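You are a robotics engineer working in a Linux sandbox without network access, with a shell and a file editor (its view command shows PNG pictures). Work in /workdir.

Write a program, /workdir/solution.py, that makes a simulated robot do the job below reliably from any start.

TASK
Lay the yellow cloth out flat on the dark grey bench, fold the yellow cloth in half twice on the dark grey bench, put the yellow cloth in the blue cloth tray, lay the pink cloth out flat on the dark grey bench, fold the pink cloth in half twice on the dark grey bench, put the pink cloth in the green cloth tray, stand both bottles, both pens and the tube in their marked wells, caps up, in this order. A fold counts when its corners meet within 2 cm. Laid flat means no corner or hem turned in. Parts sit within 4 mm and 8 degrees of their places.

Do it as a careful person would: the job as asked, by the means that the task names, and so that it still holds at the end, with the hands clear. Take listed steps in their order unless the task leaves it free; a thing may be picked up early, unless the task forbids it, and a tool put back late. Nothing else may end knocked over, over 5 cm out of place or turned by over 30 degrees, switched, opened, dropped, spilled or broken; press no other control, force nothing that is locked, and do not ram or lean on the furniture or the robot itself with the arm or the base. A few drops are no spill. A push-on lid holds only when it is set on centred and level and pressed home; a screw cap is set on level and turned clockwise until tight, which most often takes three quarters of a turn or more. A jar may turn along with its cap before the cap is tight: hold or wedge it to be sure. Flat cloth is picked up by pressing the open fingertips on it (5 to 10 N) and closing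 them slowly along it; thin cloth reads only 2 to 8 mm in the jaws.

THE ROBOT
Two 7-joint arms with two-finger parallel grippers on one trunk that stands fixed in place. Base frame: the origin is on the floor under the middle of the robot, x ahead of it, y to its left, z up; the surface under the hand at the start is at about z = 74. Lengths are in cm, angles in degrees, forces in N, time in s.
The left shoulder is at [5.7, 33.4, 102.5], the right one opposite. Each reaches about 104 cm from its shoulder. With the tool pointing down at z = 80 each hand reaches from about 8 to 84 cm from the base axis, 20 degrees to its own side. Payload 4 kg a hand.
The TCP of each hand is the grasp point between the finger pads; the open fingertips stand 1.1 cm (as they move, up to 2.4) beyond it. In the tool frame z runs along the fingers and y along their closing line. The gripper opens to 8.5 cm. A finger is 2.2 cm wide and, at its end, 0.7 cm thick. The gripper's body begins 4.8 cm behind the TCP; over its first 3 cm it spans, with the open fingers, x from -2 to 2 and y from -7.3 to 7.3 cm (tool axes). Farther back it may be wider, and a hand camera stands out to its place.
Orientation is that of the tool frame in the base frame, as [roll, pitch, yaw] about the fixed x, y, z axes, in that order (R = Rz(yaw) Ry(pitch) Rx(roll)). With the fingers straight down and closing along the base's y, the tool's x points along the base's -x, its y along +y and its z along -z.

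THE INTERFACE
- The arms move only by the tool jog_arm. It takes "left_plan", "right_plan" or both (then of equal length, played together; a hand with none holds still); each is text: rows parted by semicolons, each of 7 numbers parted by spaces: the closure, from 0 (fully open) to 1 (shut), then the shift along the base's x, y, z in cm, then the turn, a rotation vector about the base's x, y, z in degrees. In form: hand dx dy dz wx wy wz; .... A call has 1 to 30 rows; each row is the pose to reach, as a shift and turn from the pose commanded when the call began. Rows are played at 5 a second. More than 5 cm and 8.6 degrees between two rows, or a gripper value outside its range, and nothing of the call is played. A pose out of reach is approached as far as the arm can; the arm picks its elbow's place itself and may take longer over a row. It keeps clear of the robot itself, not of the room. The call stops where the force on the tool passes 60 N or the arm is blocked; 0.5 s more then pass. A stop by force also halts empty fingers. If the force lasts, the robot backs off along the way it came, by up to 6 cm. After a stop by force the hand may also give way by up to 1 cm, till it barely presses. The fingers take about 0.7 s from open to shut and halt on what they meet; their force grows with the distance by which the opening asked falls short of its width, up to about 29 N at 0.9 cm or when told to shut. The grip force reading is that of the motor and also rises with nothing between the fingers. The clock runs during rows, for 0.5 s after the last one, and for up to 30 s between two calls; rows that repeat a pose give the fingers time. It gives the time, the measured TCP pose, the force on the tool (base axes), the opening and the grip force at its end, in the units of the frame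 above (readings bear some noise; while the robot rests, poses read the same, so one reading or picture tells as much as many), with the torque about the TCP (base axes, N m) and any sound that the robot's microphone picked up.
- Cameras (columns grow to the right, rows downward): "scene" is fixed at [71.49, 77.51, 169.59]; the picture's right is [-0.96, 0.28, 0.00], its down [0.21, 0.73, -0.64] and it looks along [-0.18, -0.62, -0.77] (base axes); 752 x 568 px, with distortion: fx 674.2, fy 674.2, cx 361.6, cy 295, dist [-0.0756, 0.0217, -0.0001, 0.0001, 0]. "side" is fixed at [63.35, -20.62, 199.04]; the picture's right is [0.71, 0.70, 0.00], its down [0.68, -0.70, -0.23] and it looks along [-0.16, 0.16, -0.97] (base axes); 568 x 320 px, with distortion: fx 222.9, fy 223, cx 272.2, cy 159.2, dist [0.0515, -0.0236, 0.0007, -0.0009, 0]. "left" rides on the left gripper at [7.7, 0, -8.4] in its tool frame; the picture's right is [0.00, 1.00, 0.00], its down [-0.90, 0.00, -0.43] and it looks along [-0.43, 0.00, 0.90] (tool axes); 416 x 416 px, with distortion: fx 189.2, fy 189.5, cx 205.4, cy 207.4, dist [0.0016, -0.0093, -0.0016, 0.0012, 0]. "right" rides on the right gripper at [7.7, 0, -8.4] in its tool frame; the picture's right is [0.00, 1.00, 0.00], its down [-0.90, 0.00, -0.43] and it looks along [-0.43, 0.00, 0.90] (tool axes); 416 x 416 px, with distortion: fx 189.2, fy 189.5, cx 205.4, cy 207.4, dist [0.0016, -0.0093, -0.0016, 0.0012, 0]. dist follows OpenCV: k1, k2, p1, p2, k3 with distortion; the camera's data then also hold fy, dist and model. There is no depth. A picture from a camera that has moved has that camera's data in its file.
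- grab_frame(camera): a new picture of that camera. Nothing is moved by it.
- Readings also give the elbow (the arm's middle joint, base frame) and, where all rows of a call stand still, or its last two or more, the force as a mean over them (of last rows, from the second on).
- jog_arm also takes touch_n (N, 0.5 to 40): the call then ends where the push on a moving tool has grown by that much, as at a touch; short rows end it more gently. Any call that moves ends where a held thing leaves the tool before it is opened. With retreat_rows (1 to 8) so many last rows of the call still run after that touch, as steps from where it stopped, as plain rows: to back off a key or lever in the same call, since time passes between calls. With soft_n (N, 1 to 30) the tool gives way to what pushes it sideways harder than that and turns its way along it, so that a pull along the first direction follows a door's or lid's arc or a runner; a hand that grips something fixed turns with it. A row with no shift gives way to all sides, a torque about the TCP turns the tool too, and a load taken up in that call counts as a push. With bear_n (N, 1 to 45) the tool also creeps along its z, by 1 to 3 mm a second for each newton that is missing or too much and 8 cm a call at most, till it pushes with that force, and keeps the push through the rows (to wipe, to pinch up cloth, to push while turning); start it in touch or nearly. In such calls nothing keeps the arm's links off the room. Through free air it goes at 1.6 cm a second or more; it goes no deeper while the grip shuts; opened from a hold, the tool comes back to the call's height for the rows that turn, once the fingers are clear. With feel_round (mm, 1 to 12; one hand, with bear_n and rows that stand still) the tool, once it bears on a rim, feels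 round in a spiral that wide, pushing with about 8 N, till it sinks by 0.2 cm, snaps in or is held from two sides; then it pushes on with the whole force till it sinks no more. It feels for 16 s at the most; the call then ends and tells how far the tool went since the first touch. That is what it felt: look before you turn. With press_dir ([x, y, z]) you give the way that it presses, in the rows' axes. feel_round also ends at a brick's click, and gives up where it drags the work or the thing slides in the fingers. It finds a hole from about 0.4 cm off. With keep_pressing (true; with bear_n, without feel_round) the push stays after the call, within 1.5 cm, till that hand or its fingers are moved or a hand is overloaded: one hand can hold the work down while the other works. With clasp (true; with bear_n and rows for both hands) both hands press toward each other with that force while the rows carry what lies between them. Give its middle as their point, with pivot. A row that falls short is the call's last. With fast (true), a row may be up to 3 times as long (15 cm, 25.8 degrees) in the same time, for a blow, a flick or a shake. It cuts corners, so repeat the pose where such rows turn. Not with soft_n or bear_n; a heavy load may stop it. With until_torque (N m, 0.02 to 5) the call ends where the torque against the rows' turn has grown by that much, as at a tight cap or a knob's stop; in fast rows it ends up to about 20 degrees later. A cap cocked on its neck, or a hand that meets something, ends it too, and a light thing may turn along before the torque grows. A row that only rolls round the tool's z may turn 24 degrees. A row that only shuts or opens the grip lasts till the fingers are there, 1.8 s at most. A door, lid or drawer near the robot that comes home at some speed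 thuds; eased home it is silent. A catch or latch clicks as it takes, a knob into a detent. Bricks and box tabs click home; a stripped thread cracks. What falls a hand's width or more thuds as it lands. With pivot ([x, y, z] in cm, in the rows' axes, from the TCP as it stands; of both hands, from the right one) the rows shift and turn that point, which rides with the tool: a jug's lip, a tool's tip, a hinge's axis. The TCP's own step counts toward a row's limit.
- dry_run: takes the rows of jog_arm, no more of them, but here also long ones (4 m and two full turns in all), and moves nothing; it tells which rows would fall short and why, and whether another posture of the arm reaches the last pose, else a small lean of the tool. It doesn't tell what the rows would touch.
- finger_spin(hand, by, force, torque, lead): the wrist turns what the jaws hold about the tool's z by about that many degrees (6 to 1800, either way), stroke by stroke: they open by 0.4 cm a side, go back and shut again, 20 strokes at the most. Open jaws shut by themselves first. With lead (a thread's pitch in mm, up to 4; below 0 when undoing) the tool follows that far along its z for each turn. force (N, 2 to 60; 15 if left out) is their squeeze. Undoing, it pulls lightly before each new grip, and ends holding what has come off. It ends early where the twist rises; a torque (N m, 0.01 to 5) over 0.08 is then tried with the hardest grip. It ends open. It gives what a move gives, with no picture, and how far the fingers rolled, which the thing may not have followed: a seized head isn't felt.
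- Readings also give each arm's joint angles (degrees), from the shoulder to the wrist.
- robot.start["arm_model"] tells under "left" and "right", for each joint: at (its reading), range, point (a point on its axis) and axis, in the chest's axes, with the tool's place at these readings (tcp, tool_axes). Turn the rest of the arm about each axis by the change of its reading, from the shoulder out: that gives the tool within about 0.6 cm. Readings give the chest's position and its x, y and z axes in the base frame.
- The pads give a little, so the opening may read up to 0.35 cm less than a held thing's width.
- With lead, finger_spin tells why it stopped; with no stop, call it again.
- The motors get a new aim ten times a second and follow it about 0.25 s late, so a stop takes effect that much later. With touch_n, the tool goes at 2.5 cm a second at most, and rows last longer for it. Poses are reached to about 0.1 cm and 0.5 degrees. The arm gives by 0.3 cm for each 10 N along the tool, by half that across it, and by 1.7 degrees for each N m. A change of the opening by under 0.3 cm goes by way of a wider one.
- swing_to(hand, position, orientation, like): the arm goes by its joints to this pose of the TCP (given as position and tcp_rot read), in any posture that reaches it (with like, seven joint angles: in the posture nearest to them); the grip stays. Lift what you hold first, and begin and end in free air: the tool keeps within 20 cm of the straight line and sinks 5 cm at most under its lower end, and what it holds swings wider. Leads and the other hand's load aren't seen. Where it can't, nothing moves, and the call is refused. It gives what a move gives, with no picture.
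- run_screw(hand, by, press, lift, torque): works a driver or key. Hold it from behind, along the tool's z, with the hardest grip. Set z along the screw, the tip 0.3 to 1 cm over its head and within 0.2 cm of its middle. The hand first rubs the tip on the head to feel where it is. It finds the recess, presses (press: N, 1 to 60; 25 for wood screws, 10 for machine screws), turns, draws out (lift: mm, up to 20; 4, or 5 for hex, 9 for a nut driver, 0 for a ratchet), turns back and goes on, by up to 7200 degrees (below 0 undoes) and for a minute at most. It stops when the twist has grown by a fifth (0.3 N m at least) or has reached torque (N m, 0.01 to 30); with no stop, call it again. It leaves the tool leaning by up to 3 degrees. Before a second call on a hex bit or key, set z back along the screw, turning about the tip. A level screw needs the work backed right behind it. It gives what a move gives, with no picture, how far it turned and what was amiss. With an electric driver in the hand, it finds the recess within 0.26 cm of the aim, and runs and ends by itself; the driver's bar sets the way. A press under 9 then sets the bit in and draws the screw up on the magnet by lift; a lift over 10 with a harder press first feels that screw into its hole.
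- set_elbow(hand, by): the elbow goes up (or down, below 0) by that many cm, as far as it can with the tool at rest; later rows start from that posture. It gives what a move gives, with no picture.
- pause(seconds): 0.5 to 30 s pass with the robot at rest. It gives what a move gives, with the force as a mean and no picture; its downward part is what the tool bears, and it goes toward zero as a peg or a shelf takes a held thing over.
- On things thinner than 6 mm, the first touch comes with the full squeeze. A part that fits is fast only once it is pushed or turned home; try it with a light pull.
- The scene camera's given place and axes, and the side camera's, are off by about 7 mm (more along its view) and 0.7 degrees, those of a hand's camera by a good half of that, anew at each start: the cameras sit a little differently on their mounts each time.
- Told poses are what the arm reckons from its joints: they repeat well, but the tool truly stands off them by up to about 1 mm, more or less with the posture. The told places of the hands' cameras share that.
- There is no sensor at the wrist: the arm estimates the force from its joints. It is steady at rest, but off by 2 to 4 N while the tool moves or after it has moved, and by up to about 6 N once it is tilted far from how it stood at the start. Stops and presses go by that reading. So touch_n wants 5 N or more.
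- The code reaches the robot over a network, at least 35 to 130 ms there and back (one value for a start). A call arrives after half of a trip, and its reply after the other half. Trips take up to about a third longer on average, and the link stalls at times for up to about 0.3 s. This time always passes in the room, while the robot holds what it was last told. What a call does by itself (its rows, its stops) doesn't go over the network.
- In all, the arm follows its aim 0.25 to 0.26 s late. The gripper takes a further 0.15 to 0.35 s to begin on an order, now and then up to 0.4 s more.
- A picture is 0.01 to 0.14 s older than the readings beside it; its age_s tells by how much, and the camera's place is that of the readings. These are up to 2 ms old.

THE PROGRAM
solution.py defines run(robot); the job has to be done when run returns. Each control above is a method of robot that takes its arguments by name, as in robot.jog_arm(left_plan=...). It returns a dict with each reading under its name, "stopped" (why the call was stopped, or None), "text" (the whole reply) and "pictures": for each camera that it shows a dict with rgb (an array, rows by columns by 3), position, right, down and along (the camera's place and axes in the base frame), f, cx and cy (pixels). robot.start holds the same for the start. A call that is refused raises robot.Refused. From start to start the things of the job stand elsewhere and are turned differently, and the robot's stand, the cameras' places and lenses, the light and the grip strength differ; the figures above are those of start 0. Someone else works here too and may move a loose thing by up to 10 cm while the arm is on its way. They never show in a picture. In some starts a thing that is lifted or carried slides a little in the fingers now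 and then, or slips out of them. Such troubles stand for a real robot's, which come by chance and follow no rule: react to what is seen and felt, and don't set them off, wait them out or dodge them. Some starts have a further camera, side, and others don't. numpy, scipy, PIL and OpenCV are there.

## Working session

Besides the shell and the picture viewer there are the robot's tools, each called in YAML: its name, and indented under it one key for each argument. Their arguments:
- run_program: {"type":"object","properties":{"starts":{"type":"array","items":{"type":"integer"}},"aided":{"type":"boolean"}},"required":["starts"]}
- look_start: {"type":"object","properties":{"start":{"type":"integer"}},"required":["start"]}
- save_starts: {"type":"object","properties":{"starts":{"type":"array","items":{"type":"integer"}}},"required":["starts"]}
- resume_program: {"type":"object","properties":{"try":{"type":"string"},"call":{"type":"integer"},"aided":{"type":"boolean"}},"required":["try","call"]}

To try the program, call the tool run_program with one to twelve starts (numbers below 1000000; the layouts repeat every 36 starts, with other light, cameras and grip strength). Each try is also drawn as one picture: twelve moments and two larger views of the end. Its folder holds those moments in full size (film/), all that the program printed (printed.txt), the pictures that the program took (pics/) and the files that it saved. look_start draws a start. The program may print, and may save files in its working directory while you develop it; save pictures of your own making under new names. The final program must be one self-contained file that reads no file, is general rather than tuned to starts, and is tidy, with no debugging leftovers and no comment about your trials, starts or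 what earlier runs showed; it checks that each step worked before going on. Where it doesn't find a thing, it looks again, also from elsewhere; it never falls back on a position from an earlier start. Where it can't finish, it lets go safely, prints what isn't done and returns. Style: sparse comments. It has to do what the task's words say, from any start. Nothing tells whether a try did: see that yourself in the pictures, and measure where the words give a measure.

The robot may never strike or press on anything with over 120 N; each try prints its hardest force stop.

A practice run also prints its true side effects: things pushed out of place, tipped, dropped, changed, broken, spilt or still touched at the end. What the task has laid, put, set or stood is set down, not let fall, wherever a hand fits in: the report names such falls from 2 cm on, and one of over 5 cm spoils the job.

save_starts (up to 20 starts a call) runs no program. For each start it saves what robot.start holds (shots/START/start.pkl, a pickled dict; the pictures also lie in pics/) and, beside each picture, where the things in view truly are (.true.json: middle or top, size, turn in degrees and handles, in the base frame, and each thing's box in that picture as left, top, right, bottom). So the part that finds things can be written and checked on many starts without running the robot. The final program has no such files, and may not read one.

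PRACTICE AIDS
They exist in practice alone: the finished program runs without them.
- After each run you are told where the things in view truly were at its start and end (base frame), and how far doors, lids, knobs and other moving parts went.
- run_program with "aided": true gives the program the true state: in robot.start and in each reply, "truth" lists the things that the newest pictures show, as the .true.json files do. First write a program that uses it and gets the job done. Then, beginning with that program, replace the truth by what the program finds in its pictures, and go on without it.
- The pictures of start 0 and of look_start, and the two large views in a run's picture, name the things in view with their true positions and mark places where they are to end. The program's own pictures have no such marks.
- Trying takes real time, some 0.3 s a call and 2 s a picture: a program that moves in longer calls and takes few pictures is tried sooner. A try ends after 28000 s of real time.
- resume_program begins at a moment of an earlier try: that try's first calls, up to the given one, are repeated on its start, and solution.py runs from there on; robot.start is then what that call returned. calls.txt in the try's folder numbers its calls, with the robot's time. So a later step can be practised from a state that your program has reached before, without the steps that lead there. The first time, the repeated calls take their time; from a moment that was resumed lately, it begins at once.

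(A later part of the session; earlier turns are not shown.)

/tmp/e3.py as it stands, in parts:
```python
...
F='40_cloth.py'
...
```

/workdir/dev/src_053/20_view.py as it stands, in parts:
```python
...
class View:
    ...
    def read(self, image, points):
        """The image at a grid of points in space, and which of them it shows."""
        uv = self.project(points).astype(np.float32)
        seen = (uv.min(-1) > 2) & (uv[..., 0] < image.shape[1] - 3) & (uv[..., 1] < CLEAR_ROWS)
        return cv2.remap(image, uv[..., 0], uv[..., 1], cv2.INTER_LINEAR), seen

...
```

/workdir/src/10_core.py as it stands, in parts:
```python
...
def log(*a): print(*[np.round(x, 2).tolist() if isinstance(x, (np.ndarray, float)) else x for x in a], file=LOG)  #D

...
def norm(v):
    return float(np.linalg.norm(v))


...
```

```bash
cd /workdir && python3 dev/r2.py 054 8 10 12 15 19 22 27 31; grep -h UNDO runs/054_*/log.txt | tr '\n' ';'
```

```text
runs/054_start10 199 PARK@36 227 PARK@50 
  DONE the @50 t=117
    253 >pf+ 561 >ffW- 766F c0:0.0 c1:0.5^ c3:1.4^ c2:0.4 @101EAR caught 761F c0:0.0 c1:0.4^ c3:0.4 c2:0.1 
   @120 FOLD1/1 lean28 391(h0.8,0.2) 
   @135 FOLD2/1 382(h0.5,0.4) 
   @149 FOLD2/1 lean28 197(q1.6) NOSE@168 188(q0.9) STOWED@180 
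  DONE yellow @180 t=401
    228 >pp- 506 >ff+ 633 >ffW- 765F c2:0.0 c1:0.3 c3:0.4 c0:0.0 
   @237 FOLD1/1 lean28 385(h0.2,0.7) 
   @252 FOLD2/1 380(h0.5,0.5) 
   @267 FOLD2/1 SHORT@276 lean28 SHORT@282 213(q7.5) 313(h3.5,0.4) >ff- 497 >ffW+ 379 >fp- 596 >ffW- 770F c3:0.4 c2:0.0 c0:0.1 c1:0.5 
   @366 FOLD1/1 lean28 388(h0.1,0.4) 
   @381 FOLD2/1 SHORT@382 SHORT@383 SHORT@384 lean28 198(q1.2) NOSE@407 185(q0.9) STOWED@420 
  DONE pink @420 t=977
    
  DONE alcohol @438 t=1012
    
  DONE cleaner @454 t=1037
    
  DONE flux @470 t=1064
    
  DONE oil @486 t=1094
    
  DONE swab @506 t=1125
    END@508
runs/054_start12 201 PARK@28 158 PARK@39 
  DONE the @39 t=73
    224 >pp- 373(h6.2,7.6) >ffW+ 370 >pf- 584 >ffW+ 726 >ffW- 727 >ff SHORT@123 SHORT@125W- 730F c1:0.2 c2:0.1 c0:0.5 c3:0.1 
   @151 FOLD1/1 lean21 372(h0.5,0.6) 
   @166 FOLD2/1 369(h0.8,0.4) 
   @180 FOLD2/1 360(h0.7,0.4) 221 >pf- 355 >ff+ 284 >pp- 550 >ff+ 745F c1:0.3 c2:0.5 c0:0.1 c3:0.0 
   @291 FOLD1/1 lean21 375(h0.9,0.3) 
   @307 FOLD2/1 SHORT@308 SHORT@309 SHORT@310 END@313
runs/054_start15 198 PARK@24 171 PARK@35 
  DONE the @35 t=74
    213 >pp+ 557 >fp- 647 >ffW- 721 >ffW+ 742F c2:0.4^ c3:0.4 c1:0.4 c0:0.1 
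   @109 FOLD1/1 lean28 371(h0.6,0.4) 
   @124 FOLD2/1 361(h0.6,1.6) 
   @138 FOLD2/1 lean28 198(q2.6) 193(q7.6) >fp- 325 >pp+ 352 >fp- 470 >ff+ 668 >ffW- 731 >ffW- 721 >ffW+ 743F c3:0.3 c2:0.3 c0:0.4 c1:0.1 
   @290 FOLD1/1 lean28 370(h0.2,0.3) 
   @305 FOLD2/1 365(h1.1,0.5) 
   @319 FOLD2/1 lean28 198(q2.9) 193 >fetch 269 >pf- 399 >pf+ 616 >ffW- 729 >ffW+ 725 >ffW+ 736F c1:0.0^ c2:0.6 c0:0.3 c3:0.5^ 
   @452 FOLD1/1 lean28 368(h0.6,0.4) 
   @467 FOLD2/1 SHORT@468 357(h0.4,2.0) 281 >ffW- 344 >ffW+ END@535
runs/054_start19 218 PARK@12 252 PARK@23 
  DONE the @23 t=51
    222 >pp+ 330 >fp- 392 >ff- 589 >ffW- 747F c3:0.0 c0:0.2 c2:0.1 c1:0.3^ 
   @106 FOLD1/1 lean28 375(h0.7,0.4) 
   @121 FOLD2/1 366(h0.7,1.5) 
   @135 FOLD2/1 363(h2.4,1.6) 
   @149 FOLD2/1 lean28 198(q3.5) 134 >fp- 301 >pp+ 362 >pf- 639 >ffW+ 735F c3:0.2^ c0:0.2 c2:0.3^ c1:0.4^ 
   @254 FOLD1/1 lean28 375(h0.6,1.0) 
   @269 FOLD2/1 lean28 190(q1.0) NOSE@288 182(q0.8) STOWED@300 
  DONE yellow @300 t=699
    256 >fp+ 285 >fp- 467 >fp+ 364 >ffW- 728 >ffW+ 734F c1:0.1 c0:0.2 c2:0.6 c3:0.5^ 
   @387 FOLD1/1 lean28 376(h0.8,0.7) 
   @402 FOLD2/1 SHORT@403 SHORT@404 SHORT@405 lean28 191(q4.6) NOSE@427 175(q4.1) STOWED@439 
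  DONE pink @439 t=1037
    
  DONE alcohol @457 t=1072
    
  DONE cleaner @473 t=1093
    
  DONE flux @489 t=1124
    
  DONE oil @505 t=1151
    
  DONE swab @521 t=1177
    END@523
runs/054_start22 184 PARK@36 171 PARK@47 
  DONE the @47 t=87
    256 >pp- 379 >ffW+ 752F c3:0.3 c2:0.2 c0:0.3 c1:0.1 
   @87 FOLD1/1 lean28 382(h0.2,0.4) 
   @102 FOLD2/1 lean28 195(q1.2) NOSE@121 175!(q1.3) STOWED@129 195(q1.3) NOSE@134 179(q0.6) STOWED@146 
  DONE yellow @146 t=292
    170 >fetch 261 >pp+ 302 >fp- 295 >ff- 307 >pp+ 107! 137 >fetch SHORT@248 SHORT@261 SHORT@262 END@275
runs/054_start27 203 PARK@24 199 PARK@35 184 PARK@46 
  DONE the @46 t=98
    230 >pp- 403 >pf+ 663 >ffW- 762F c3:0.2 c2:0.2 c0:0.4 c1:0.2 
   @101 FOLD1/1 lean28 386(h0.6,0.1) 
   @116 FOLD2/1 lean21 188(q0.9) NOSE@135 177(q0.3) STOWED@147 
  DONE yellow @147 t=317
    187 >fetch 274 >pf+ 574 >ffW- 755F c1:0.2 c0:0.5 c2:0.5 c3:1.5 @201EAR caught 744F c1:0.2 c0:0.5 c2:0.1 c3:2.5 @220EAR missed >ff SHORT@234 SHORT@237 SHORT@238 SHORT@239 414 >fp- 642 >ffW+ 712 >ffW+ 713 >ffW+ 732 c0:0.4 c3:1.9 c1:1.1 c2:0.4 >ffW-X 652 >ff+ 760F c0:0.3 c1:0.2^ c3:1.8^ c2:0.1 @352EAR caught 757F c0:0.3 c1:0.3^ c3:1.2^ c2:0.1 >ffW+X 674 >ffW- 772F c3:0.2 c2:0.1 c0:0.3 c1:0.2 
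   @405 FOLD1/1 lean28 386(h0.1,0.2) 
   @420 FOLD2/1 369(h0.4,0.4) 
   @434 FOLD2/1 369(h0.1,0.5) 
   @448 FOLD2/1 368(h0.0,0.6) 196 >fp 167 >pp- 249 >fp- 666 >ffW+ 680 >ffW- 755F c1:0.4 c0:0.6 c2:0.3^ c3:0.3^ 
   @576 FOLD1/1 lean28 380(h0.2,0.5) 
   @591 FOLD2/1 369(h0.1,2.5) 
   @605 FOLD2/1 369(h0.2,2.2) 
   @619 FOLD2/1 lean28 201(q3.0) 264 >ff+ END@665
runs/054_start31 223 PARK@12 135 PARK@23 
  DONE the @23 t=60
    213 >pp 448 >fp+ 618 >ffW- 726 c1:0.1^ c2:0.1^ c0:0.2 c3:2.0 @83EAR missed >ffW+X 648 >ffW- 748F c3:1.0^ c2:0.1 c0:0.1 c1:0.5 @127EAR caught 753F c3:0.7^ c2:0.2 c0:0.3 c1:0.5 
   @146 FOLD1/1 lean28 376(h0.3,0.7) 
   @161 FOLD2/1 371(h1.6,0.9) 
   @175 FOLD2/1 lean28 219(q7.1) 239 >pp- 269 >fp+ 299 >fp- 384 >ff+ 739F c0:0.4 c1:1.3^ c3:0.1 c2:0.1^ @288EAR caught 740F c0:0.5 c1:0.3 c3:0.1 c2:0.1^ 
   @309 FOLD1/1 lean28 371(h0.1,0.1) 
   @324 FOLD2/1 lean28 191(q1.0) NOSE@343 181(q0.7) STOWED@356 
  DONE yellow @356 t=842
    138 >fetch 312 >pp- 445 >pp+ 621 >ffW- 721 >ffW+ 740 >ffW+ 745F c1:1.9 c2:0.2 c0:0.2 c3:0.1 @465EAR caught 737 >ffW- 739 >ffW- 746 >ffW+ 723 >ffW-X 645 >pf+ 726 >ffW- 745F c0:0.3 c3:0.0 c1:1.8^ c2:0.3 @580EAR caught 751F c0:0.3 c3:0.1 c1:1.6^ c2:0.3 >ffW-X 655 >ffW+ 725 >ffW- 744F c0:0.3 c1:0.2 c3:0.1 c2:0.3 
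   @650 FOLD1/1 END@654
runs/054_start8 233 PARK@36 159 PARK@47 
  DONE the @47 t=96
    210 CROWDED@50 159 PARK@86 212 >pp- 307 >fp+ 231 >pp- 316 >ff+ 513 >ffW- 750F c1:0.1 c0:0.3 c2:0.3^ c3:0.1 
   @175 FOLD1/1 lean28 380(h0.4,0.4) 
   @190 FOLD2/1 lean28 196(q1.3) NOSE@210 63!(q1.2) STOWED@218 192(q1.2) NOSE@223 180(q0.7) STOWED@236 
  DONE yellow @236 t=512
    159 >fetch 237 >fp- 419 >fp+ 574 >ffW- 748F c2:0.3 c1:0.5 c3:0.3 c0:0.2 
   @308 FOLD1/1 lean28 381(h0.5,0.5) 
   @323 FOLD2/1 SHORT@333 lean28 SHORT@338 SHORT@339 202(q2.0) NOSE@345 177(q1.1) STOWED@357 
  DONE pink @357 t=788
    
  DONE alcohol @375 t=822
    
  DONE cleaner @391 t=848
    
  DONE flux @407 t=875
    
  DONE oil @423 t=904
    
  DONE swab @439 t=930
    END@441
UNDO 0.24 0.35;UNDO 0.27 0.32;UNDO 0.24 0.36;UNDO 0.24 0.41;UNDO 0.31 0.23;UNDO 0.31 0.23;UNDO 0.31 0.23;UNDO 0.25 0.32;UNDO 0.32 0.25;UNDO 0.32 0.24;UNDO 0.32 0.24;UNDO 0.32 0.24;UNDO 0.32 0.24;UNDO 0.19 1.11;UNDO 0.35 0.23;UNDO 0.29 0.24;UNDO 0.33 0.24;UNDO 0.33 0.24;UNDO 0.33 0.22;UNDO 0.24 0.32;UNDO 0.24 0.32;UNDO 0.24 0.2;UNDO 0.19 0.25;UNDO 0.31 0.25;UNDO 0.31 0.25;UNDO 0.19 0.25;UNDO 0.31 0.25;UNDO 0.31 0.25;UNDO 0.19 0.47;UNDO 0.19 0.65;
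```

```bash
cd /workdir && diff dev/src_053/40_cloth.py src/40_cloth.py | head -230; cat dev/f3.py
```

```text
11a12
> BOTH_LAYERS = 0.28
13,14c14,15
< # The fingertips' way (along, above the bench) while they lay down a cloth that hangs in two halves.
< LANDING = [(-23, 15), (-23, 12.3), (-23, 12.3), (-16, 10), (-10, 5.5), (-6, 1.4), (-4, 0.8), (0, 0.8)]
---
> # The fingertips' way (along, above the bench) as they lay down two hanging halves, whose hems must brush the bench first.
> LANDING = [(-25, 15), (-25, 13.1), (-13.5, 10.6), (-8.5, 6), (-4.5, 1.4), (-3, 0.8), (0, 0.8)]
73,74c74
<         self.doubted = np.zeros(2)
<         self.variant = 0  #D
---
>         self.doubted, self.folds = np.zeros(2), 0
121c121,122
<                 corner, size = seen and seen.notch(patch.quad[k], hems) or patch.notch(patch.quad[k], hems) or (patch.quad[k], 0)
---
>                 notches = [*filter(None, (p.notch(patch.quad[k], hems) for p in (seen, patch) if p)), (patch.quad[k], 0)]
>                 corner, size = notches[0][0], max(size for _, size in notches)
251c252
<             choices = [(np.array([x + 7 * sign, self.centre[1] + 1]), np.array([sign, 0.0])) for x in range(36, 60, 2) for sign in (1, -1)]
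---
>             choices = [(np.array([x + 8 * sign, self.centre[1] + 1]), np.array([sign, 0.0])) for x in range(36, 60, 2) for sign in (1, -1)]
253c254
<             choices = [(np.array([x, self.rim_beside(x) + 14.5]), np.array([0.0, -1.0])) for x in range(34, 64, 2)]
---
>             choices = [(np.array([x, self.rim_beside(x) + 13]), np.array([0.0, -1.0])) for x in range(34, 64, 2)]
257c258
<             swept = np.array([(*(end + d * way + part * offsets["left"]), BENCH + 1, 0.5) for d in range(-24, 3, 2)
---
>             swept = np.array([(*(end + d * way + part * offsets["left"]), BENCH + 1, 0.5) for d in range(-26, 3, 2)
358,359c359,360
<     def spread(self, way):
<         """Sets the fingertips down and opens the leading ones along the cloth, which draws the pinched ridge flat."""
---
>     def spread(self, way, span):
>         """Sets the fingertips down and opens them along the cloth, which draws the pinched ridge flat."""
364c365
<         widths = [*np.linspace(0, PINCH, 9)[1:], PINCH, PINCH]
---
>         widths = [*np.linspace(0, span, 9)[1:], span, span]
387c388,389
<         rig.withdraw({h: [reaching(h, rig.pose(h).shifted(4 * back + up * UP)) for up in (0, 6)] for h in hands}, step=2)
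---
>         clear = {h: rig.pose(h).shifted(4 * back) for h in hands}
>         rig.withdraw({h: [reaching(h, q), reaching(h, q.but(p=q.p + 5 * UP, lean=q.lean + lean * way))] for h, q in clear.items()}, step=2)
398c400
<         self.led, self.best = np.zeros(2), 0
---
>         self.led, self.best, self.folds = np.zeros(2), 0, 0
447c449
<             self.spread(way)
---
>             self.spread(way, PINCH)
483c485
<         stuck = self.stale > 4
---
>         self.folds, stuck = 0, self.stale > 4
506c508
<         """Clamps a tip that curls up, bends it the other way and lays it down; tells whether there was one to clamp."""
---
>         """Clamps a tip that curls up, bends it the other way and lays it down; False if no tip stood up to be clamped."""
527d528
<         self.spy("swept"); rig.call("grab_frame", camera=hand)  #D
546,547d546
<         self.variant += not first  #D
<         span = 0 if first else self.variant % 2  #D
551c550
<         log("FOLD", first, "variant", span, plan and [(np.round(q.p, 1).tolist(), round(q.yaw), np.round(q.lean).tolist()) for q in plan.values()])  #D
---
>         log("FOLD", first, "variant", 1, plan and [(np.round(q.p, 1).tolist(), round(q.yaw), np.round(q.lean).tolist()) for q in plan.values()])  #D
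560,567c559
<         if self.take(patch, {h: q.shifted(at(shifts[h], 0)) for h, q in plan.items()}, spots, span):
<             poses = self.hang(np.zeros(2), at((a + b) / 2, BENCH + 17), goal)
<             if poses:
<                 ways, way, lean = self.runway(poses, first, goal_x)
<                 self.carry({h: ways[h][:1] for h in HANDS}, step=2.5, hold=2); self.spy("hanging")  #D
<                 if self.carry(ways, step=2.5):
<                     self.spy("laid")  #D
<                     self.release(HANDS, way, lean)
---
>         gripped = self.take(patch, {h: q.shifted(at(shifts[h], 0)) for h, q in plan.items()}, spots, doubled=not first)
569,570c561,573
<         if any(rig.grip[h] > 0.9 for h in HANDS):
<             self.let_go(HANDS)
---
>         if not gripped or not (first or min(map(rig.width, HANDS)) > BOTH_LAYERS):
>             log("UNDO", rig.width("left"), rig.width("right"))  #D
>             self.spread(np.zeros(2), NARROW)
>             return self.rise(HANDS)
>         self.folds = 1 if first else 2
>         poses = self.hang(np.zeros(2), at((a + b) / 2, BENCH + 17), goal)
>         if poses:
>             ways, way, lean = self.runway(poses, first, goal_x)
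>             steady = self.carry({h: ways[h][:1] for h in HANDS}, step=2.5, hold=3)
>             self.spy("hanging")  #D
>             if steady and self.carry(ways, step=2.5):
>                 return self.release(HANDS, way, lean)
>         self.let_go(HANDS)
573c576
<         """Clamps the last fold with one finger under it and draws the cloth over the rim; False if that fold is crumpled."""
---
>         """Clamps the last fold with one finger under it and draws the cloth over the rim; False if it must be laid out anew."""
579a583,584
>         if lacking > 11:
>             return False
596d600
<         rig.call("grab_frame", camera=hand)  #D
605d608
<             self.spy("in")  #D
610,618d612
< 
<     def closeups(self, patch):  #D
<         rig = self.rig  #D
<         end = patch.middles[np.argmax(patch.middles[:, 1])]  #D
<         q = pose(np.zeros(3), 90, (0, -38))  #D
<         rig.travel({"left": reaching("left", q.but(p=at(end + [0, 17], BENCH + 14) - q.axes @ CAMERA)), "right": resting("right")})  #D
<         rig.look("left")  #D
<         rig.travel({"left": reaching("left", pose(at(patch.middle + [0, 9], BENCH + 13), 90, (0, 10)))})  #D
<         rig.look("left"); log("CLOSEUPS")  #D
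import sys,re,glob,ast,numpy as np
np.set_printoptions(precision=1,suppress=True,linewidth=220)
for d in sorted(glob.glob(f'runs/{sys.argv[1]}_start*')):
    L=open(d+'/log.txt').read().split('\n')
    for i,l in enumerate(L):
        if l.startswith('FOLD False'):
            n=[x for x in L[:i] if x.startswith('#')][-1].split()[0]
            prev=[x for x in L[:i] if x.startswith('SEEN')][-1]
            c0=np.array(ast.literal_eval(prev.split(' at ')[1]))
            print(d[5:],n,l[:200]); print('   before',c0.ravel())
            for x in L[i+1:]:
                if x.startswith('SPY') and '[[' in x:
                    c=np.array(ast.literal_eval(x[x.index('[['):])); print('   %-7s'%x.split()[1],(c-[c[:,0].mean(),c[:,1].max(),74]).ravel(), c[:,:2].mean(0))
                if x.startswith('SEEN'):
                    c=np.array(ast.literal_eval(x.split(' at ')[1])); print('   seen   ',(c-[c[:,0].mean(),c[:,1].max(),74]).ravel(), c[:,:2].mean(0), x.split(' TRUE')[0][5:]); break
```

```bash
cd /workdir && cat > dev/f4.py <<'E'
import sys,re,glob,ast,numpy as np
# fold-2 pinches: widths through the stages, for the hem-side hand and the crease-side hand
np.set_printoptions(precision=1,suppress=True,linewidth=220)
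for d in sorted(glob.glob(f'runs/{sys.argv[1]}_start*')):
    L=open(d+'/log.txt').read().split('\n')
    for i,l in enumerate(L):
        if l.startswith('FOLD False') and 'None' not in l:
            n=[x for x in L[:i] if x.startswith('#')][-1].split()[0]
            prev=[x for x in L[:i] if x.startswith('SEEN')][-1]
            c0=np.array(ast.literal_eval(prev.split(' at ')[1]))
            plan=ast.literal_eval(l[l.index('[(['):])
            hem=int(np.argmin([np.linalg.norm(np.array(p[0][:2])-c0[:,:2].mean(0)) for p in plan]))
            W=[];res='';mid=[];Z=[];F=[]
            for x in L[i+1:]:
                if x.startswith('MIDDLE'): w=x.split(); mid.append(float(w[3])-float(w[2]))
                if x.startswith('#') and ' jog' in x and len(re.findall(r'w([\d.]+)/',x))==2:
                    w=[float(v) for v in re.findall(r'w([\d.]+)/',x)]
                    z=[float(v) for v in re.findall(r' [lr] [-\d.]+ [-\d.]+ ([\d.]+)',x)]
                    f=[int(v) for v in re.findall(r'F-?\d+,-?\d+,(-?\d+)',x)]
                    W.append(w);Z.append(z);F.append(f)
                if x.startswith('UNDO'): res='UNDO'; break
                if x.startswith('RUNWAY'): res='ok'; break
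                if x.startswith('SEEN'): res='-'; break
            o=[hem,1-hem]
            k=[j for j,w in enumerate(W) if max(w)<1.6]
            if not k: continue
            k=k[0]
            print(d[5:].ljust(12),n.ljust(5),res.ljust(4),'hem=',"LR"[hem],'len',np.round(mid,1),'w',*['%.2f/%.2f'%(W[j][o[0]],W[j][o[1]]) for j in range(k,min(k+4,len(W)))],'z %.1f/%.1f'%(Z[k-1][o[0]],Z[k-1][o[1]]),'F',[F[k-1][j] for j in o],[F[k][j] for j in o],'lean',[int(np.hypot(*plan[j][2])) for j in o],'yaw',[plan[j][1] for j in o],prev.split('[')[1].split(']')[0])
E
python3 dev/f4.py 054; python3 dev/f4.py 053
```

```text
054_start10  #135  UNDO hem= L len [28.1 28.7] w 1.27/1.24 1.24/1.19 0.24/0.35 z 76.6/76.5 F [8, 8] [7, 9] lean [16, 16] yaw [180, -180] 13.8, 27.8, 13.8, 27.8
054_start10  #149  ok   hem= L len [27.6 28.3] w 1.32/1.27 1.27/1.19 0.59/0.41 0.57/0.41 z 76.5/76.5 F [9, 10] [8, 8] lean [16, 16] yaw [179, -181] 13.7, 27.7, 13.6, 27.3
054_start10  #252  UNDO hem= L len [28.1 28.3] w 1.32/1.27 1.27/1.24 0.27/0.32 z 76.5/76.5 F [8, 7] [7, 7] lean [16, 16] yaw [179, -181] 13.6, 27.5, 13.6, 28.0
054_start10  #267  ok   hem= L len [27.7 28.4] w 1.32/1.27 1.27/1.24 0.32/0.32 0.24/0.32 z 76.5/76.5 F [9, 8] [8, 10] lean [16, 16] yaw [180, -180] 13.8, 27.4, 13.5, 27.4
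054_start10  #381  ok   hem= L len [28.2 28.6] w 1.32/1.24 1.27/1.24 0.65/0.41 0.59/0.41 z 76.5/76.5 F [9, 7] [7, 8] lean [16, 16] yaw [180, -180] 13.6, 27.8, 13.6, 27.8
054_start12  #166  UNDO hem= L len [27.8 27.9] w 1.24/1.24 1.24/1.21 0.24/0.36 z 76.5/76.5 F [9, 9] [8, 9] lean [16, 16] yaw [182, -178] 27.3, 13.4, 27.0, 13.4
054_start12  #180  UNDO hem= L len [27.2 27.8] w 1.24/1.28 1.24/1.24 0.24/0.41 z 76.5/76.5 F [7, 7] [9, 7] lean [16, 16] yaw [183, -177] 27.1, 13.4, 27.1, 13.3
054_start15  #124  UNDO hem= R len [27.6 27.6] w 1.29/1.21 1.29/1.33 0.23/0.31 z 76.5/76.5 F [8, 9] [8, 9] lean [16, 16] yaw [-179, 181] 13.4, 27.3, 13.4, 26.9
054_start15  #138  ok   hem= R len [27.4 26.8] w 1.33/1.21 1.33/1.21 0.35/0.35 0.35/0.35 z 76.6/76.5 F [8, 6] [10, 8] lean [16, 16] yaw [-177, 183] 27.0, 13.2, 26.8, 13.1
054_start15  #305  UNDO hem= R len [27.8 27.6] w 1.29/1.25 1.25/1.25 0.23/0.31 z 76.6/76.5 F [9, 8] [8, 9] lean [16, 16] yaw [-179, 181] 13.4, 27.3, 13.4, 26.9
054_start15  #319  ok   hem= R len [27.8 26.8] w 1.36/1.25 1.33/1.25 0.51/0.31 0.47/0.31 z 76.5/76.5 F [7, 7] [8, 9] lean [8, 24] yaw [-173, 187] 27.1, 12.9, 26.5, 13.7
054_start15  #467  UNDO hem= R len [27.4 27.6] w 1.25/1.21 1.25/1.21 0.23/0.31 z 76.6/76.5 F [8, 9] [8, 9] lean [16, 16] yaw [-178, 182] 27.0, 13.4, 27.2, 13.4
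054_start19  #121  UNDO hem= L len [28.  27.8] w 1.22/1.19 1.19/1.15 0.25/0.32 z 76.5/76.5 F [10, 6] [8, 8] lean [16, 16] yaw [180, -180] 27.4, 13.4, 27.4, 13.4
054_start19  #135  UNDO hem= L len [27.2 27.8] w 1.51/1.15 1.15/1.15 0.32/0.25 z 76.7/76.5 F [8, 8] [7, 8] lean [16, 16] yaw [181, -179] 26.5, 13.4, 27.0, 13.4
054_start19  #149  ok   hem= L len [27. 27.] w 1.19/1.12 1.15/1.08 0.36/0.40 0.36/0.40 z 76.6/76.5 F [8, 5] [8, 9] lean [16, 16] yaw [184, -176] 26.3, 14.1, 27.2, 13.0
054_start19  #269  ok   hem= L len [28.2 27.6] w 1.30/1.12 1.19/1.12 0.50/0.36 0.47/0.36 z 76.5/76.5 F [8, 7] [9, 10] lean [16, 16] yaw [180, -180] 27.4, 13.4, 27.4, 13.4
054_start19  #402  ok   hem= L len [28.  27.4] w 1.19/1.19 1.19/1.15 0.43/0.32 0.43/0.32 z 76.5/76.5 F [7, 9] [8, 8] lean [16, 16] yaw [180, -180] 13.7, 27.4, 13.3, 27.4
054_start22  #102  ok   hem= L len [28.  27.6] w 1.24/1.24 1.20/1.24 0.48/0.40 0.48/0.40 z 76.7/76.5 F [10, 8] [7, 8] lean [16, 16] yaw [181, -179] 27.9, 13.3, 27.4, 13.7
054_start27  #116  ok   hem= R len [28.2 27.4] w 1.32/1.24 1.27/1.24 0.35/0.35 0.35/0.32 z 76.6/76.5 F [8, 7] [8, 8] lean [16, 16] yaw [-180, 180] 13.6, 27.8, 13.6, 27.8
054_start27  #420  UNDO hem= R len [28.  27.8] w 1.27/1.24 1.27/1.24 0.24/0.32 z 76.6/76.5 F [8, 8] [7, 9] lean [16, 16] yaw [-180, 180] 13.6, 28.0, 13.6, 28.0
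054_start27  #434  UNDO hem= R len [27.9 27. ] w 1.24/1.19 1.24/1.19 0.24/0.32 z 76.6/76.5 F [7, 7] [8, 6] lean [16, 16] yaw [-182, 178] 13.5, 26.9, 13.2, 27.6
054_start27  #448  UNDO hem= R len [27.9 27.1] w 1.32/1.27 1.32/1.27 0.24/0.32 z 76.6/76.5 F [5, 7] [10, 8] lean [16, 16] yaw [-180, 180] 13.5, 27.2, 13.1, 27.2
054_start27  #591  UNDO hem= R len [28.  28.4] w 1.19/1.24 1.19/1.24 0.24/0.32 z 76.6/76.5 F [8, 8] [7, 6] lean [16, 16] yaw [-180, 180] 13.4, 27.8, 13.4, 27.7
054_start27  #605  UNDO hem= R len [28.2 27.6] w 1.43/1.19 1.43/1.19 1.11/0.19 z 76.5/76.5 F [7, 7] [9, 9] lean [8, 24] yaw [-173, 187] 27.0, 13.2, 27.4, 13.7
054_start27  #619  ok   hem= R len [27.9 27.4] w 1.43/1.19 1.43/1.19 0.97/0.32 0.97/0.32 z 76.5/76.5 F [7, 8] [9, 7] lean [8, 24] yaw [-173, 187] 27.3, 13.1, 27.1, 13.7
054_start31  #161  UNDO hem= R len [27.6 27.8] w 1.25/1.19 1.25/1.16 0.23/0.35 z 76.6/76.5 F [9, 10] [9, 8] lean [16, 16] yaw [-180, 180] 13.4, 27.4, 13.4, 27.4
054_start31  #175  ok   hem= R len [28.  27.2] w 1.45/1.25 1.39/1.19 1.04/0.32 0.84/0.32 z 76.4/76.5 F [9, 8] [8, 7] lean [16, 16] yaw [-176, 184] 27.4, 13.2, 26.8, 13.6
054_start31  #324  ok   hem= R len [27.3 27.6] w 1.25/1.19 1.25/1.19 0.67/0.32 0.67/0.32 z 76.6/76.5 F [8, 8] [8, 8] lean [16, 16] yaw [-180, 180] 13.6, 27.0, 13.6, 27.0
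054_start38  #124  UNDO hem= R len [28.  28.5] w 1.23/1.28 1.21/1.23 0.24/0.29 z 76.5/76.5 F [9, 9] [8, 7] lean [16, 16] yaw [-179, 181] 27.9, 13.7, 28.3, 13.4
054_start38  #138  UNDO hem= R len [27.8 27.4] w 1.28/1.21 1.28/1.21 0.24/0.33 z 76.6/76.5 F [8, 10] [6, 7] lean [16, 16] yaw [-178, 182] 27.4, 13.1, 26.7, 13.4
054_start38  #152  ok   hem= R len [27.4 27.5] w 1.23/1.23 1.21/1.21 0.29/0.33 0.24/0.33 z 76.4/76.5 F [8, 8] [8, 7] lean [16, 16] yaw [-178, 182] 27.6, 14.1, 26.9, 13.1
054_start38  #319  ok   hem= R len [27.8 28.4] w 1.28/1.28 1.23/1.23 0.53/0.33 0.53/0.33 z 76.6/76.5 F [8, 7] [9, 7] lean [16, 16] yaw [-182, 178] 13.6, 27.6, 13.6, 27.6
054_start38  #486  -    hem= R len [27.8 28. ] w 1.32/1.21 1.32/1.21 0.53/0.35 0.53/0.35 z 76.5/76.5 F [9, 8] [7, 7] lean [16, 16] yaw [-180, 180] 13.6, 27.8, 13.6, 27.8
054_start38  #635  UNDO hem= R len [27.6 28.6] w 1.23/1.21 1.21/1.17 0.24/0.33 z 76.6/76.5 F [9, 5] [9, 8] lean [16, 16] yaw [-181, 179] 27.5, 13.6, 28.2, 13.6
054_start45  #293  ok   hem= R len [27.9 27.7] w 1.26/1.26 1.26/1.18 0.44/0.37 0.44/0.37 z 76.6/76.5 F [7, 9] [9, 8] lean [16, 16] yaw [-180, 180] 27.2, 12.8, 27.2, 13.5
054_start45  #535  UNDO hem= R len [28.1 28.1] w 1.29/1.33 1.26/1.29 0.22/0.33 z 76.6/76.5 F [8, 9] [9, 8] lean [16, 16] yaw [-179, 181] 13.2, 27.9, 13.5, 27.5
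054_start45  #549  ok   hem= R len [27.8 27.6] w 1.29/1.29 1.26/1.29 0.63/0.37 0.41/0.37 z 76.6/76.5 F [8, 9] [9, 8] lean [16, 16] yaw [-177, 183] 27.1, 13.3, 27.0, 13.1
054_start53  #235  ok   hem= L len [27.7 27.5] w 1.24/1.16 1.24/1.64 0.52/0.36 0.52/0.36 z 76.5/76.6 F [8, 7] [7, 7] lean [16, 16] yaw [182, -178] 13.4, 27.4, 13.4, 27.5
054_start53  #357  UNDO hem= L len [28.  27.8] w 1.28/1.20 1.24/1.16 0.24/0.32 z 76.5/76.6 F [8, 10] [8, 7] lean [16, 16] yaw [181, -179] 13.4, 27.3, 13.4, 27.7
054_start53  #499  UNDO hem= L len [27.8 27.7] w 1.16/1.08 1.08/1.16 0.24/0.32 z 76.5/76.6 F [8, 7] [9, 8] lean [16, 16] yaw [180, -180] 13.4, 27.6, 13.7, 27.6
054_start53  #519  UNDO hem= L len [27.  27.4] w 1.16/1.16 1.12/1.16 0.24/0.20 z 76.5/76.5 F [8, 9] [7, 9] lean [16, 16] yaw [180, -180] 13.4, 27.0, 13.3, 27.0
054_start53  #533  ok   hem= L len [27.4 27.8] w 1.28/1.16 1.24/1.16 0.40/0.36 0.40/0.36 z 76.5/76.5 F [9, 4] [8, 6] lean [16, 16] yaw [183, -177] 27.1, 13.2, 27.2, 13.3
054_start6   #139  UNDO hem= R len [27.6 27.7] w 1.24/1.24 1.21/1.24 0.25/0.19 z 76.5/76.6 F [8, 7] [8, 9] lean [16, 16] yaw [-179, 181] 13.2, 27.6, 13.2, 27.1
054_start6   #299  UNDO hem= R len [27.6 27.2] w 1.21/1.15 1.15/1.12 0.25/0.31 z 76.6/76.6 F [7, 6] [7, 7] lean [16, 16] yaw [-181, 179] 13.4, 27.5, 13.4, 27.1
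054_start6   #313  ok   hem= R len [27.1 26.9] w 1.12/1.15 1.12/1.15 0.47/0.31 0.47/0.31 z 76.6/76.6 F [7, 7] [9, 7] lean [16, 16] yaw [-181, 179] 13.4, 27.1, 13.2, 26.7
054_start6   #434  UNDO hem= R len [27.6 27. ] w 1.21/1.21 1.21/1.15 0.25/0.31 z 76.5/76.6 F [7, 7] [6, 7] lean [16, 16] yaw [-179, 181] 27.3, 13.4, 26.9, 13.4
054_start6   #448  UNDO hem= R len [27.2 27. ] w 1.15/1.21 1.12/1.21 0.25/0.19 z 76.5/76.6 F [9, 6] [8, 8] lean [16, 16] yaw [-179, 181] 26.7, 13.1, 27.2, 13.7
054_start6   #462  UNDO hem= R len [27.4 26.8] w 1.15/1.21 1.15/1.33 0.25/0.31 z 76.5/76.6 F [8, 4] [8, 8] lean [16, 16] yaw [-178, 182] 27.0, 13.3, 27.0, 13.3
054_start6   #552  UNDO hem= R len [28.  27.6] w 1.21/1.12 1.21/1.12 0.25/0.31 z 76.7/76.6 F [7, 3] [9, 7] lean [16, 16] yaw [-180, 180] 13.6, 27.7, 13.6, 27.0
054_start6   #566  UNDO hem= R len [27.6 27. ] w 1.21/1.15 1.15/1.15 0.47/0.19 z 76.6/76.5 F [7, 7] [8, 8] lean [16, 16] yaw [-180, 180] 13.5, 27.0, 13.5, 27.0
054_start6   #580  UNDO hem= R len [27.4 27.2] w 1.24/1.15 1.24/1.15 0.65/0.19 z 76.6/76.5 F [7, 3] [8, 8] lean [16, 16] yaw [-180, 180] 13.4, 27.0, 13.4, 27.0
054_start8   #190  ok   hem= R len [27.6 27.6] w 1.33/1.29 1.29/1.29 0.55/0.31 0.55/0.31 z 76.6/76.5 F [8, 3] [9, 8] lean [16, 16] yaw [-179, 181] 13.5, 27.5, 13.9, 27.1
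054_start8   #323  ok   hem= R len [28.2 27.5] w 1.29/1.33 1.29/1.33 0.62/0.31 0.62/0.31 z 76.6/76.4 F [8, 9] [8, 6] lean [16, 16] yaw [-180, 180] 13.6, 27.4, 13.6, 27.4
053_start0   #192  ok   hem= L len [28.  28.5] w 1.36/1.32 1.28/1.28 0.68/0.40 0.68/0.40 z 76.5/76.6 F [9, 9] [9, 9] lean [16, 16] yaw [179, -181] 27.5, 13.6, 27.9, 13.6
053_start13  #102  ok   hem= R len [27.4 28. ] w 1.32/1.27 1.32/1.25 0.45/0.35 0.45/0.35 z 76.6/76.5 F [8, 8] [8, 8] lean [16, 16] yaw [-179, 181] 13.6, 27.3, 13.6, 27.7
053_start17  #100  ok   hem= L len [27.6 27.5] w 0.40/0.31 0.31/0.31 z 76.5/76.5 F [7, 7] [8, 9] lean [16, 16] yaw [180, -180] 13.6, 27.4, 13.6, 27.4
053_start17  #267  ok   hem= L len [28.  28.2] w 1.27/1.21 1.24/1.21 0.25/0.31 0.25/0.31 z 76.5/76.6 F [9, 6] [8, 8] lean [16, 16] yaw [180, -180] 13.4, 27.3, 13.7, 28.0
053_start17  #374  ok   hem= L len [27.8 28.6] w 0.25/0.37 0.25/0.31 z 76.5/76.5 F [8, 6] [8, 9] lean [16, 16] yaw [181, -179] 13.6, 27.3, 13.6, 27.7
053_start21  #322  ok   hem= R len [28.  27.4] w 0.23/0.56 0.23/0.40 z 76.6/76.5 F [9, 8] [9, 9] lean [16, 16] yaw [-180, 180] 13.4, 27.4, 13.4, 27.4
053_start24  #338  ok   hem= R len [28.4 27.7] w 0.32/0.35 0.32/0.32 z 76.5/76.5 F [9, 8] [9, 8] lean [16, 16] yaw [-180, 180] 27.6, 13.3, 27.6, 13.7
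053_start28  #128  ok   hem= L len [27.8 27.6] w 1.27/1.27 1.25/1.25 0.76/0.52 0.76/0.52 z 76.6/76.5 F [7, 8] [8, 8] lean [16, 16] yaw [182, -178] 13.4, 27.5, 13.6, 27.3
053_start28  #326  ok   hem= L len [28.  27.6] w 0.28/0.52 0.24/0.48 z 76.6/76.5 F [8, 9] [8, 8] lean [16, 16] yaw [180, -180] 27.6, 13.6, 27.6, 13.6
053_start3   #173  ok   hem= R len [28.  28.4] w 0.22/0.37 0.22/0.33 z 76.6/76.5 F [7, 9] [8, 9] lean [16, 16] yaw [-180, 180] 27.8, 13.6, 27.8, 13.3
053_start35  #93   ok   hem= L len [28.  27.6] w 1.23/1.20 1.20/1.17 0.63/0.45 0.63/0.39 z 76.5/76.5 F [9, 9] [8, 7] lean [16, 16] yaw [181, -179] 13.6, 27.7, 13.6, 27.3
053_start35  #204  ok   hem= L len [28.2 27.4] w 0.51/0.36 0.24/0.36 z 76.6/76.5 F [6, 8] [7, 9] lean [16, 16] yaw [181, -179] 27.5, 13.5, 27.0, 13.9
053_start35  #370  ok   hem= L len [28.5 27.6] w 1.29/1.20 1.23/1.17 0.60/0.39 0.48/0.39 z 76.5/76.5 F [8, 8] [8, 7] lean [16, 16] yaw [180, -180] 13.3, 27.6, 13.7, 27.6
053_start4   #114  ok   hem= R len [27.4 27.2] w 1.19/1.30 1.19/1.22 0.65/0.40 0.65/0.40 z 76.5/76.5 F [9, 9] [8, 8] lean [16, 16] yaw [-181, 179] 13.4, 26.9, 13.4, 27.3
053_start4   #261  ok   hem= R len [27.6 27. ] w 0.58/0.40 0.50/0.40 z 76.5/76.5 F [9, 8] [8, 7] lean [16, 16] yaw [-178, 182] 27.2, 13.4, 27.2, 13.4
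053_start7   #190  ok   hem= L len [28.  27.2] w 1.25/1.25 1.25/1.19 0.49/0.36 0.49/0.36 z 76.6/76.5 F [9, 8] [9, 8] lean [16, 16] yaw [180, -180] 13.7, 27.0, 13.4, 27.0
053_start7   #312  ok   hem= L len [28.  27.4] w 0.33/0.33 0.33/0.33 z 76.6/76.4 F [8, 9] [8, 8] lean [16, 16] yaw [180, -180] 13.6, 26.6, 13.6, 27.3
```

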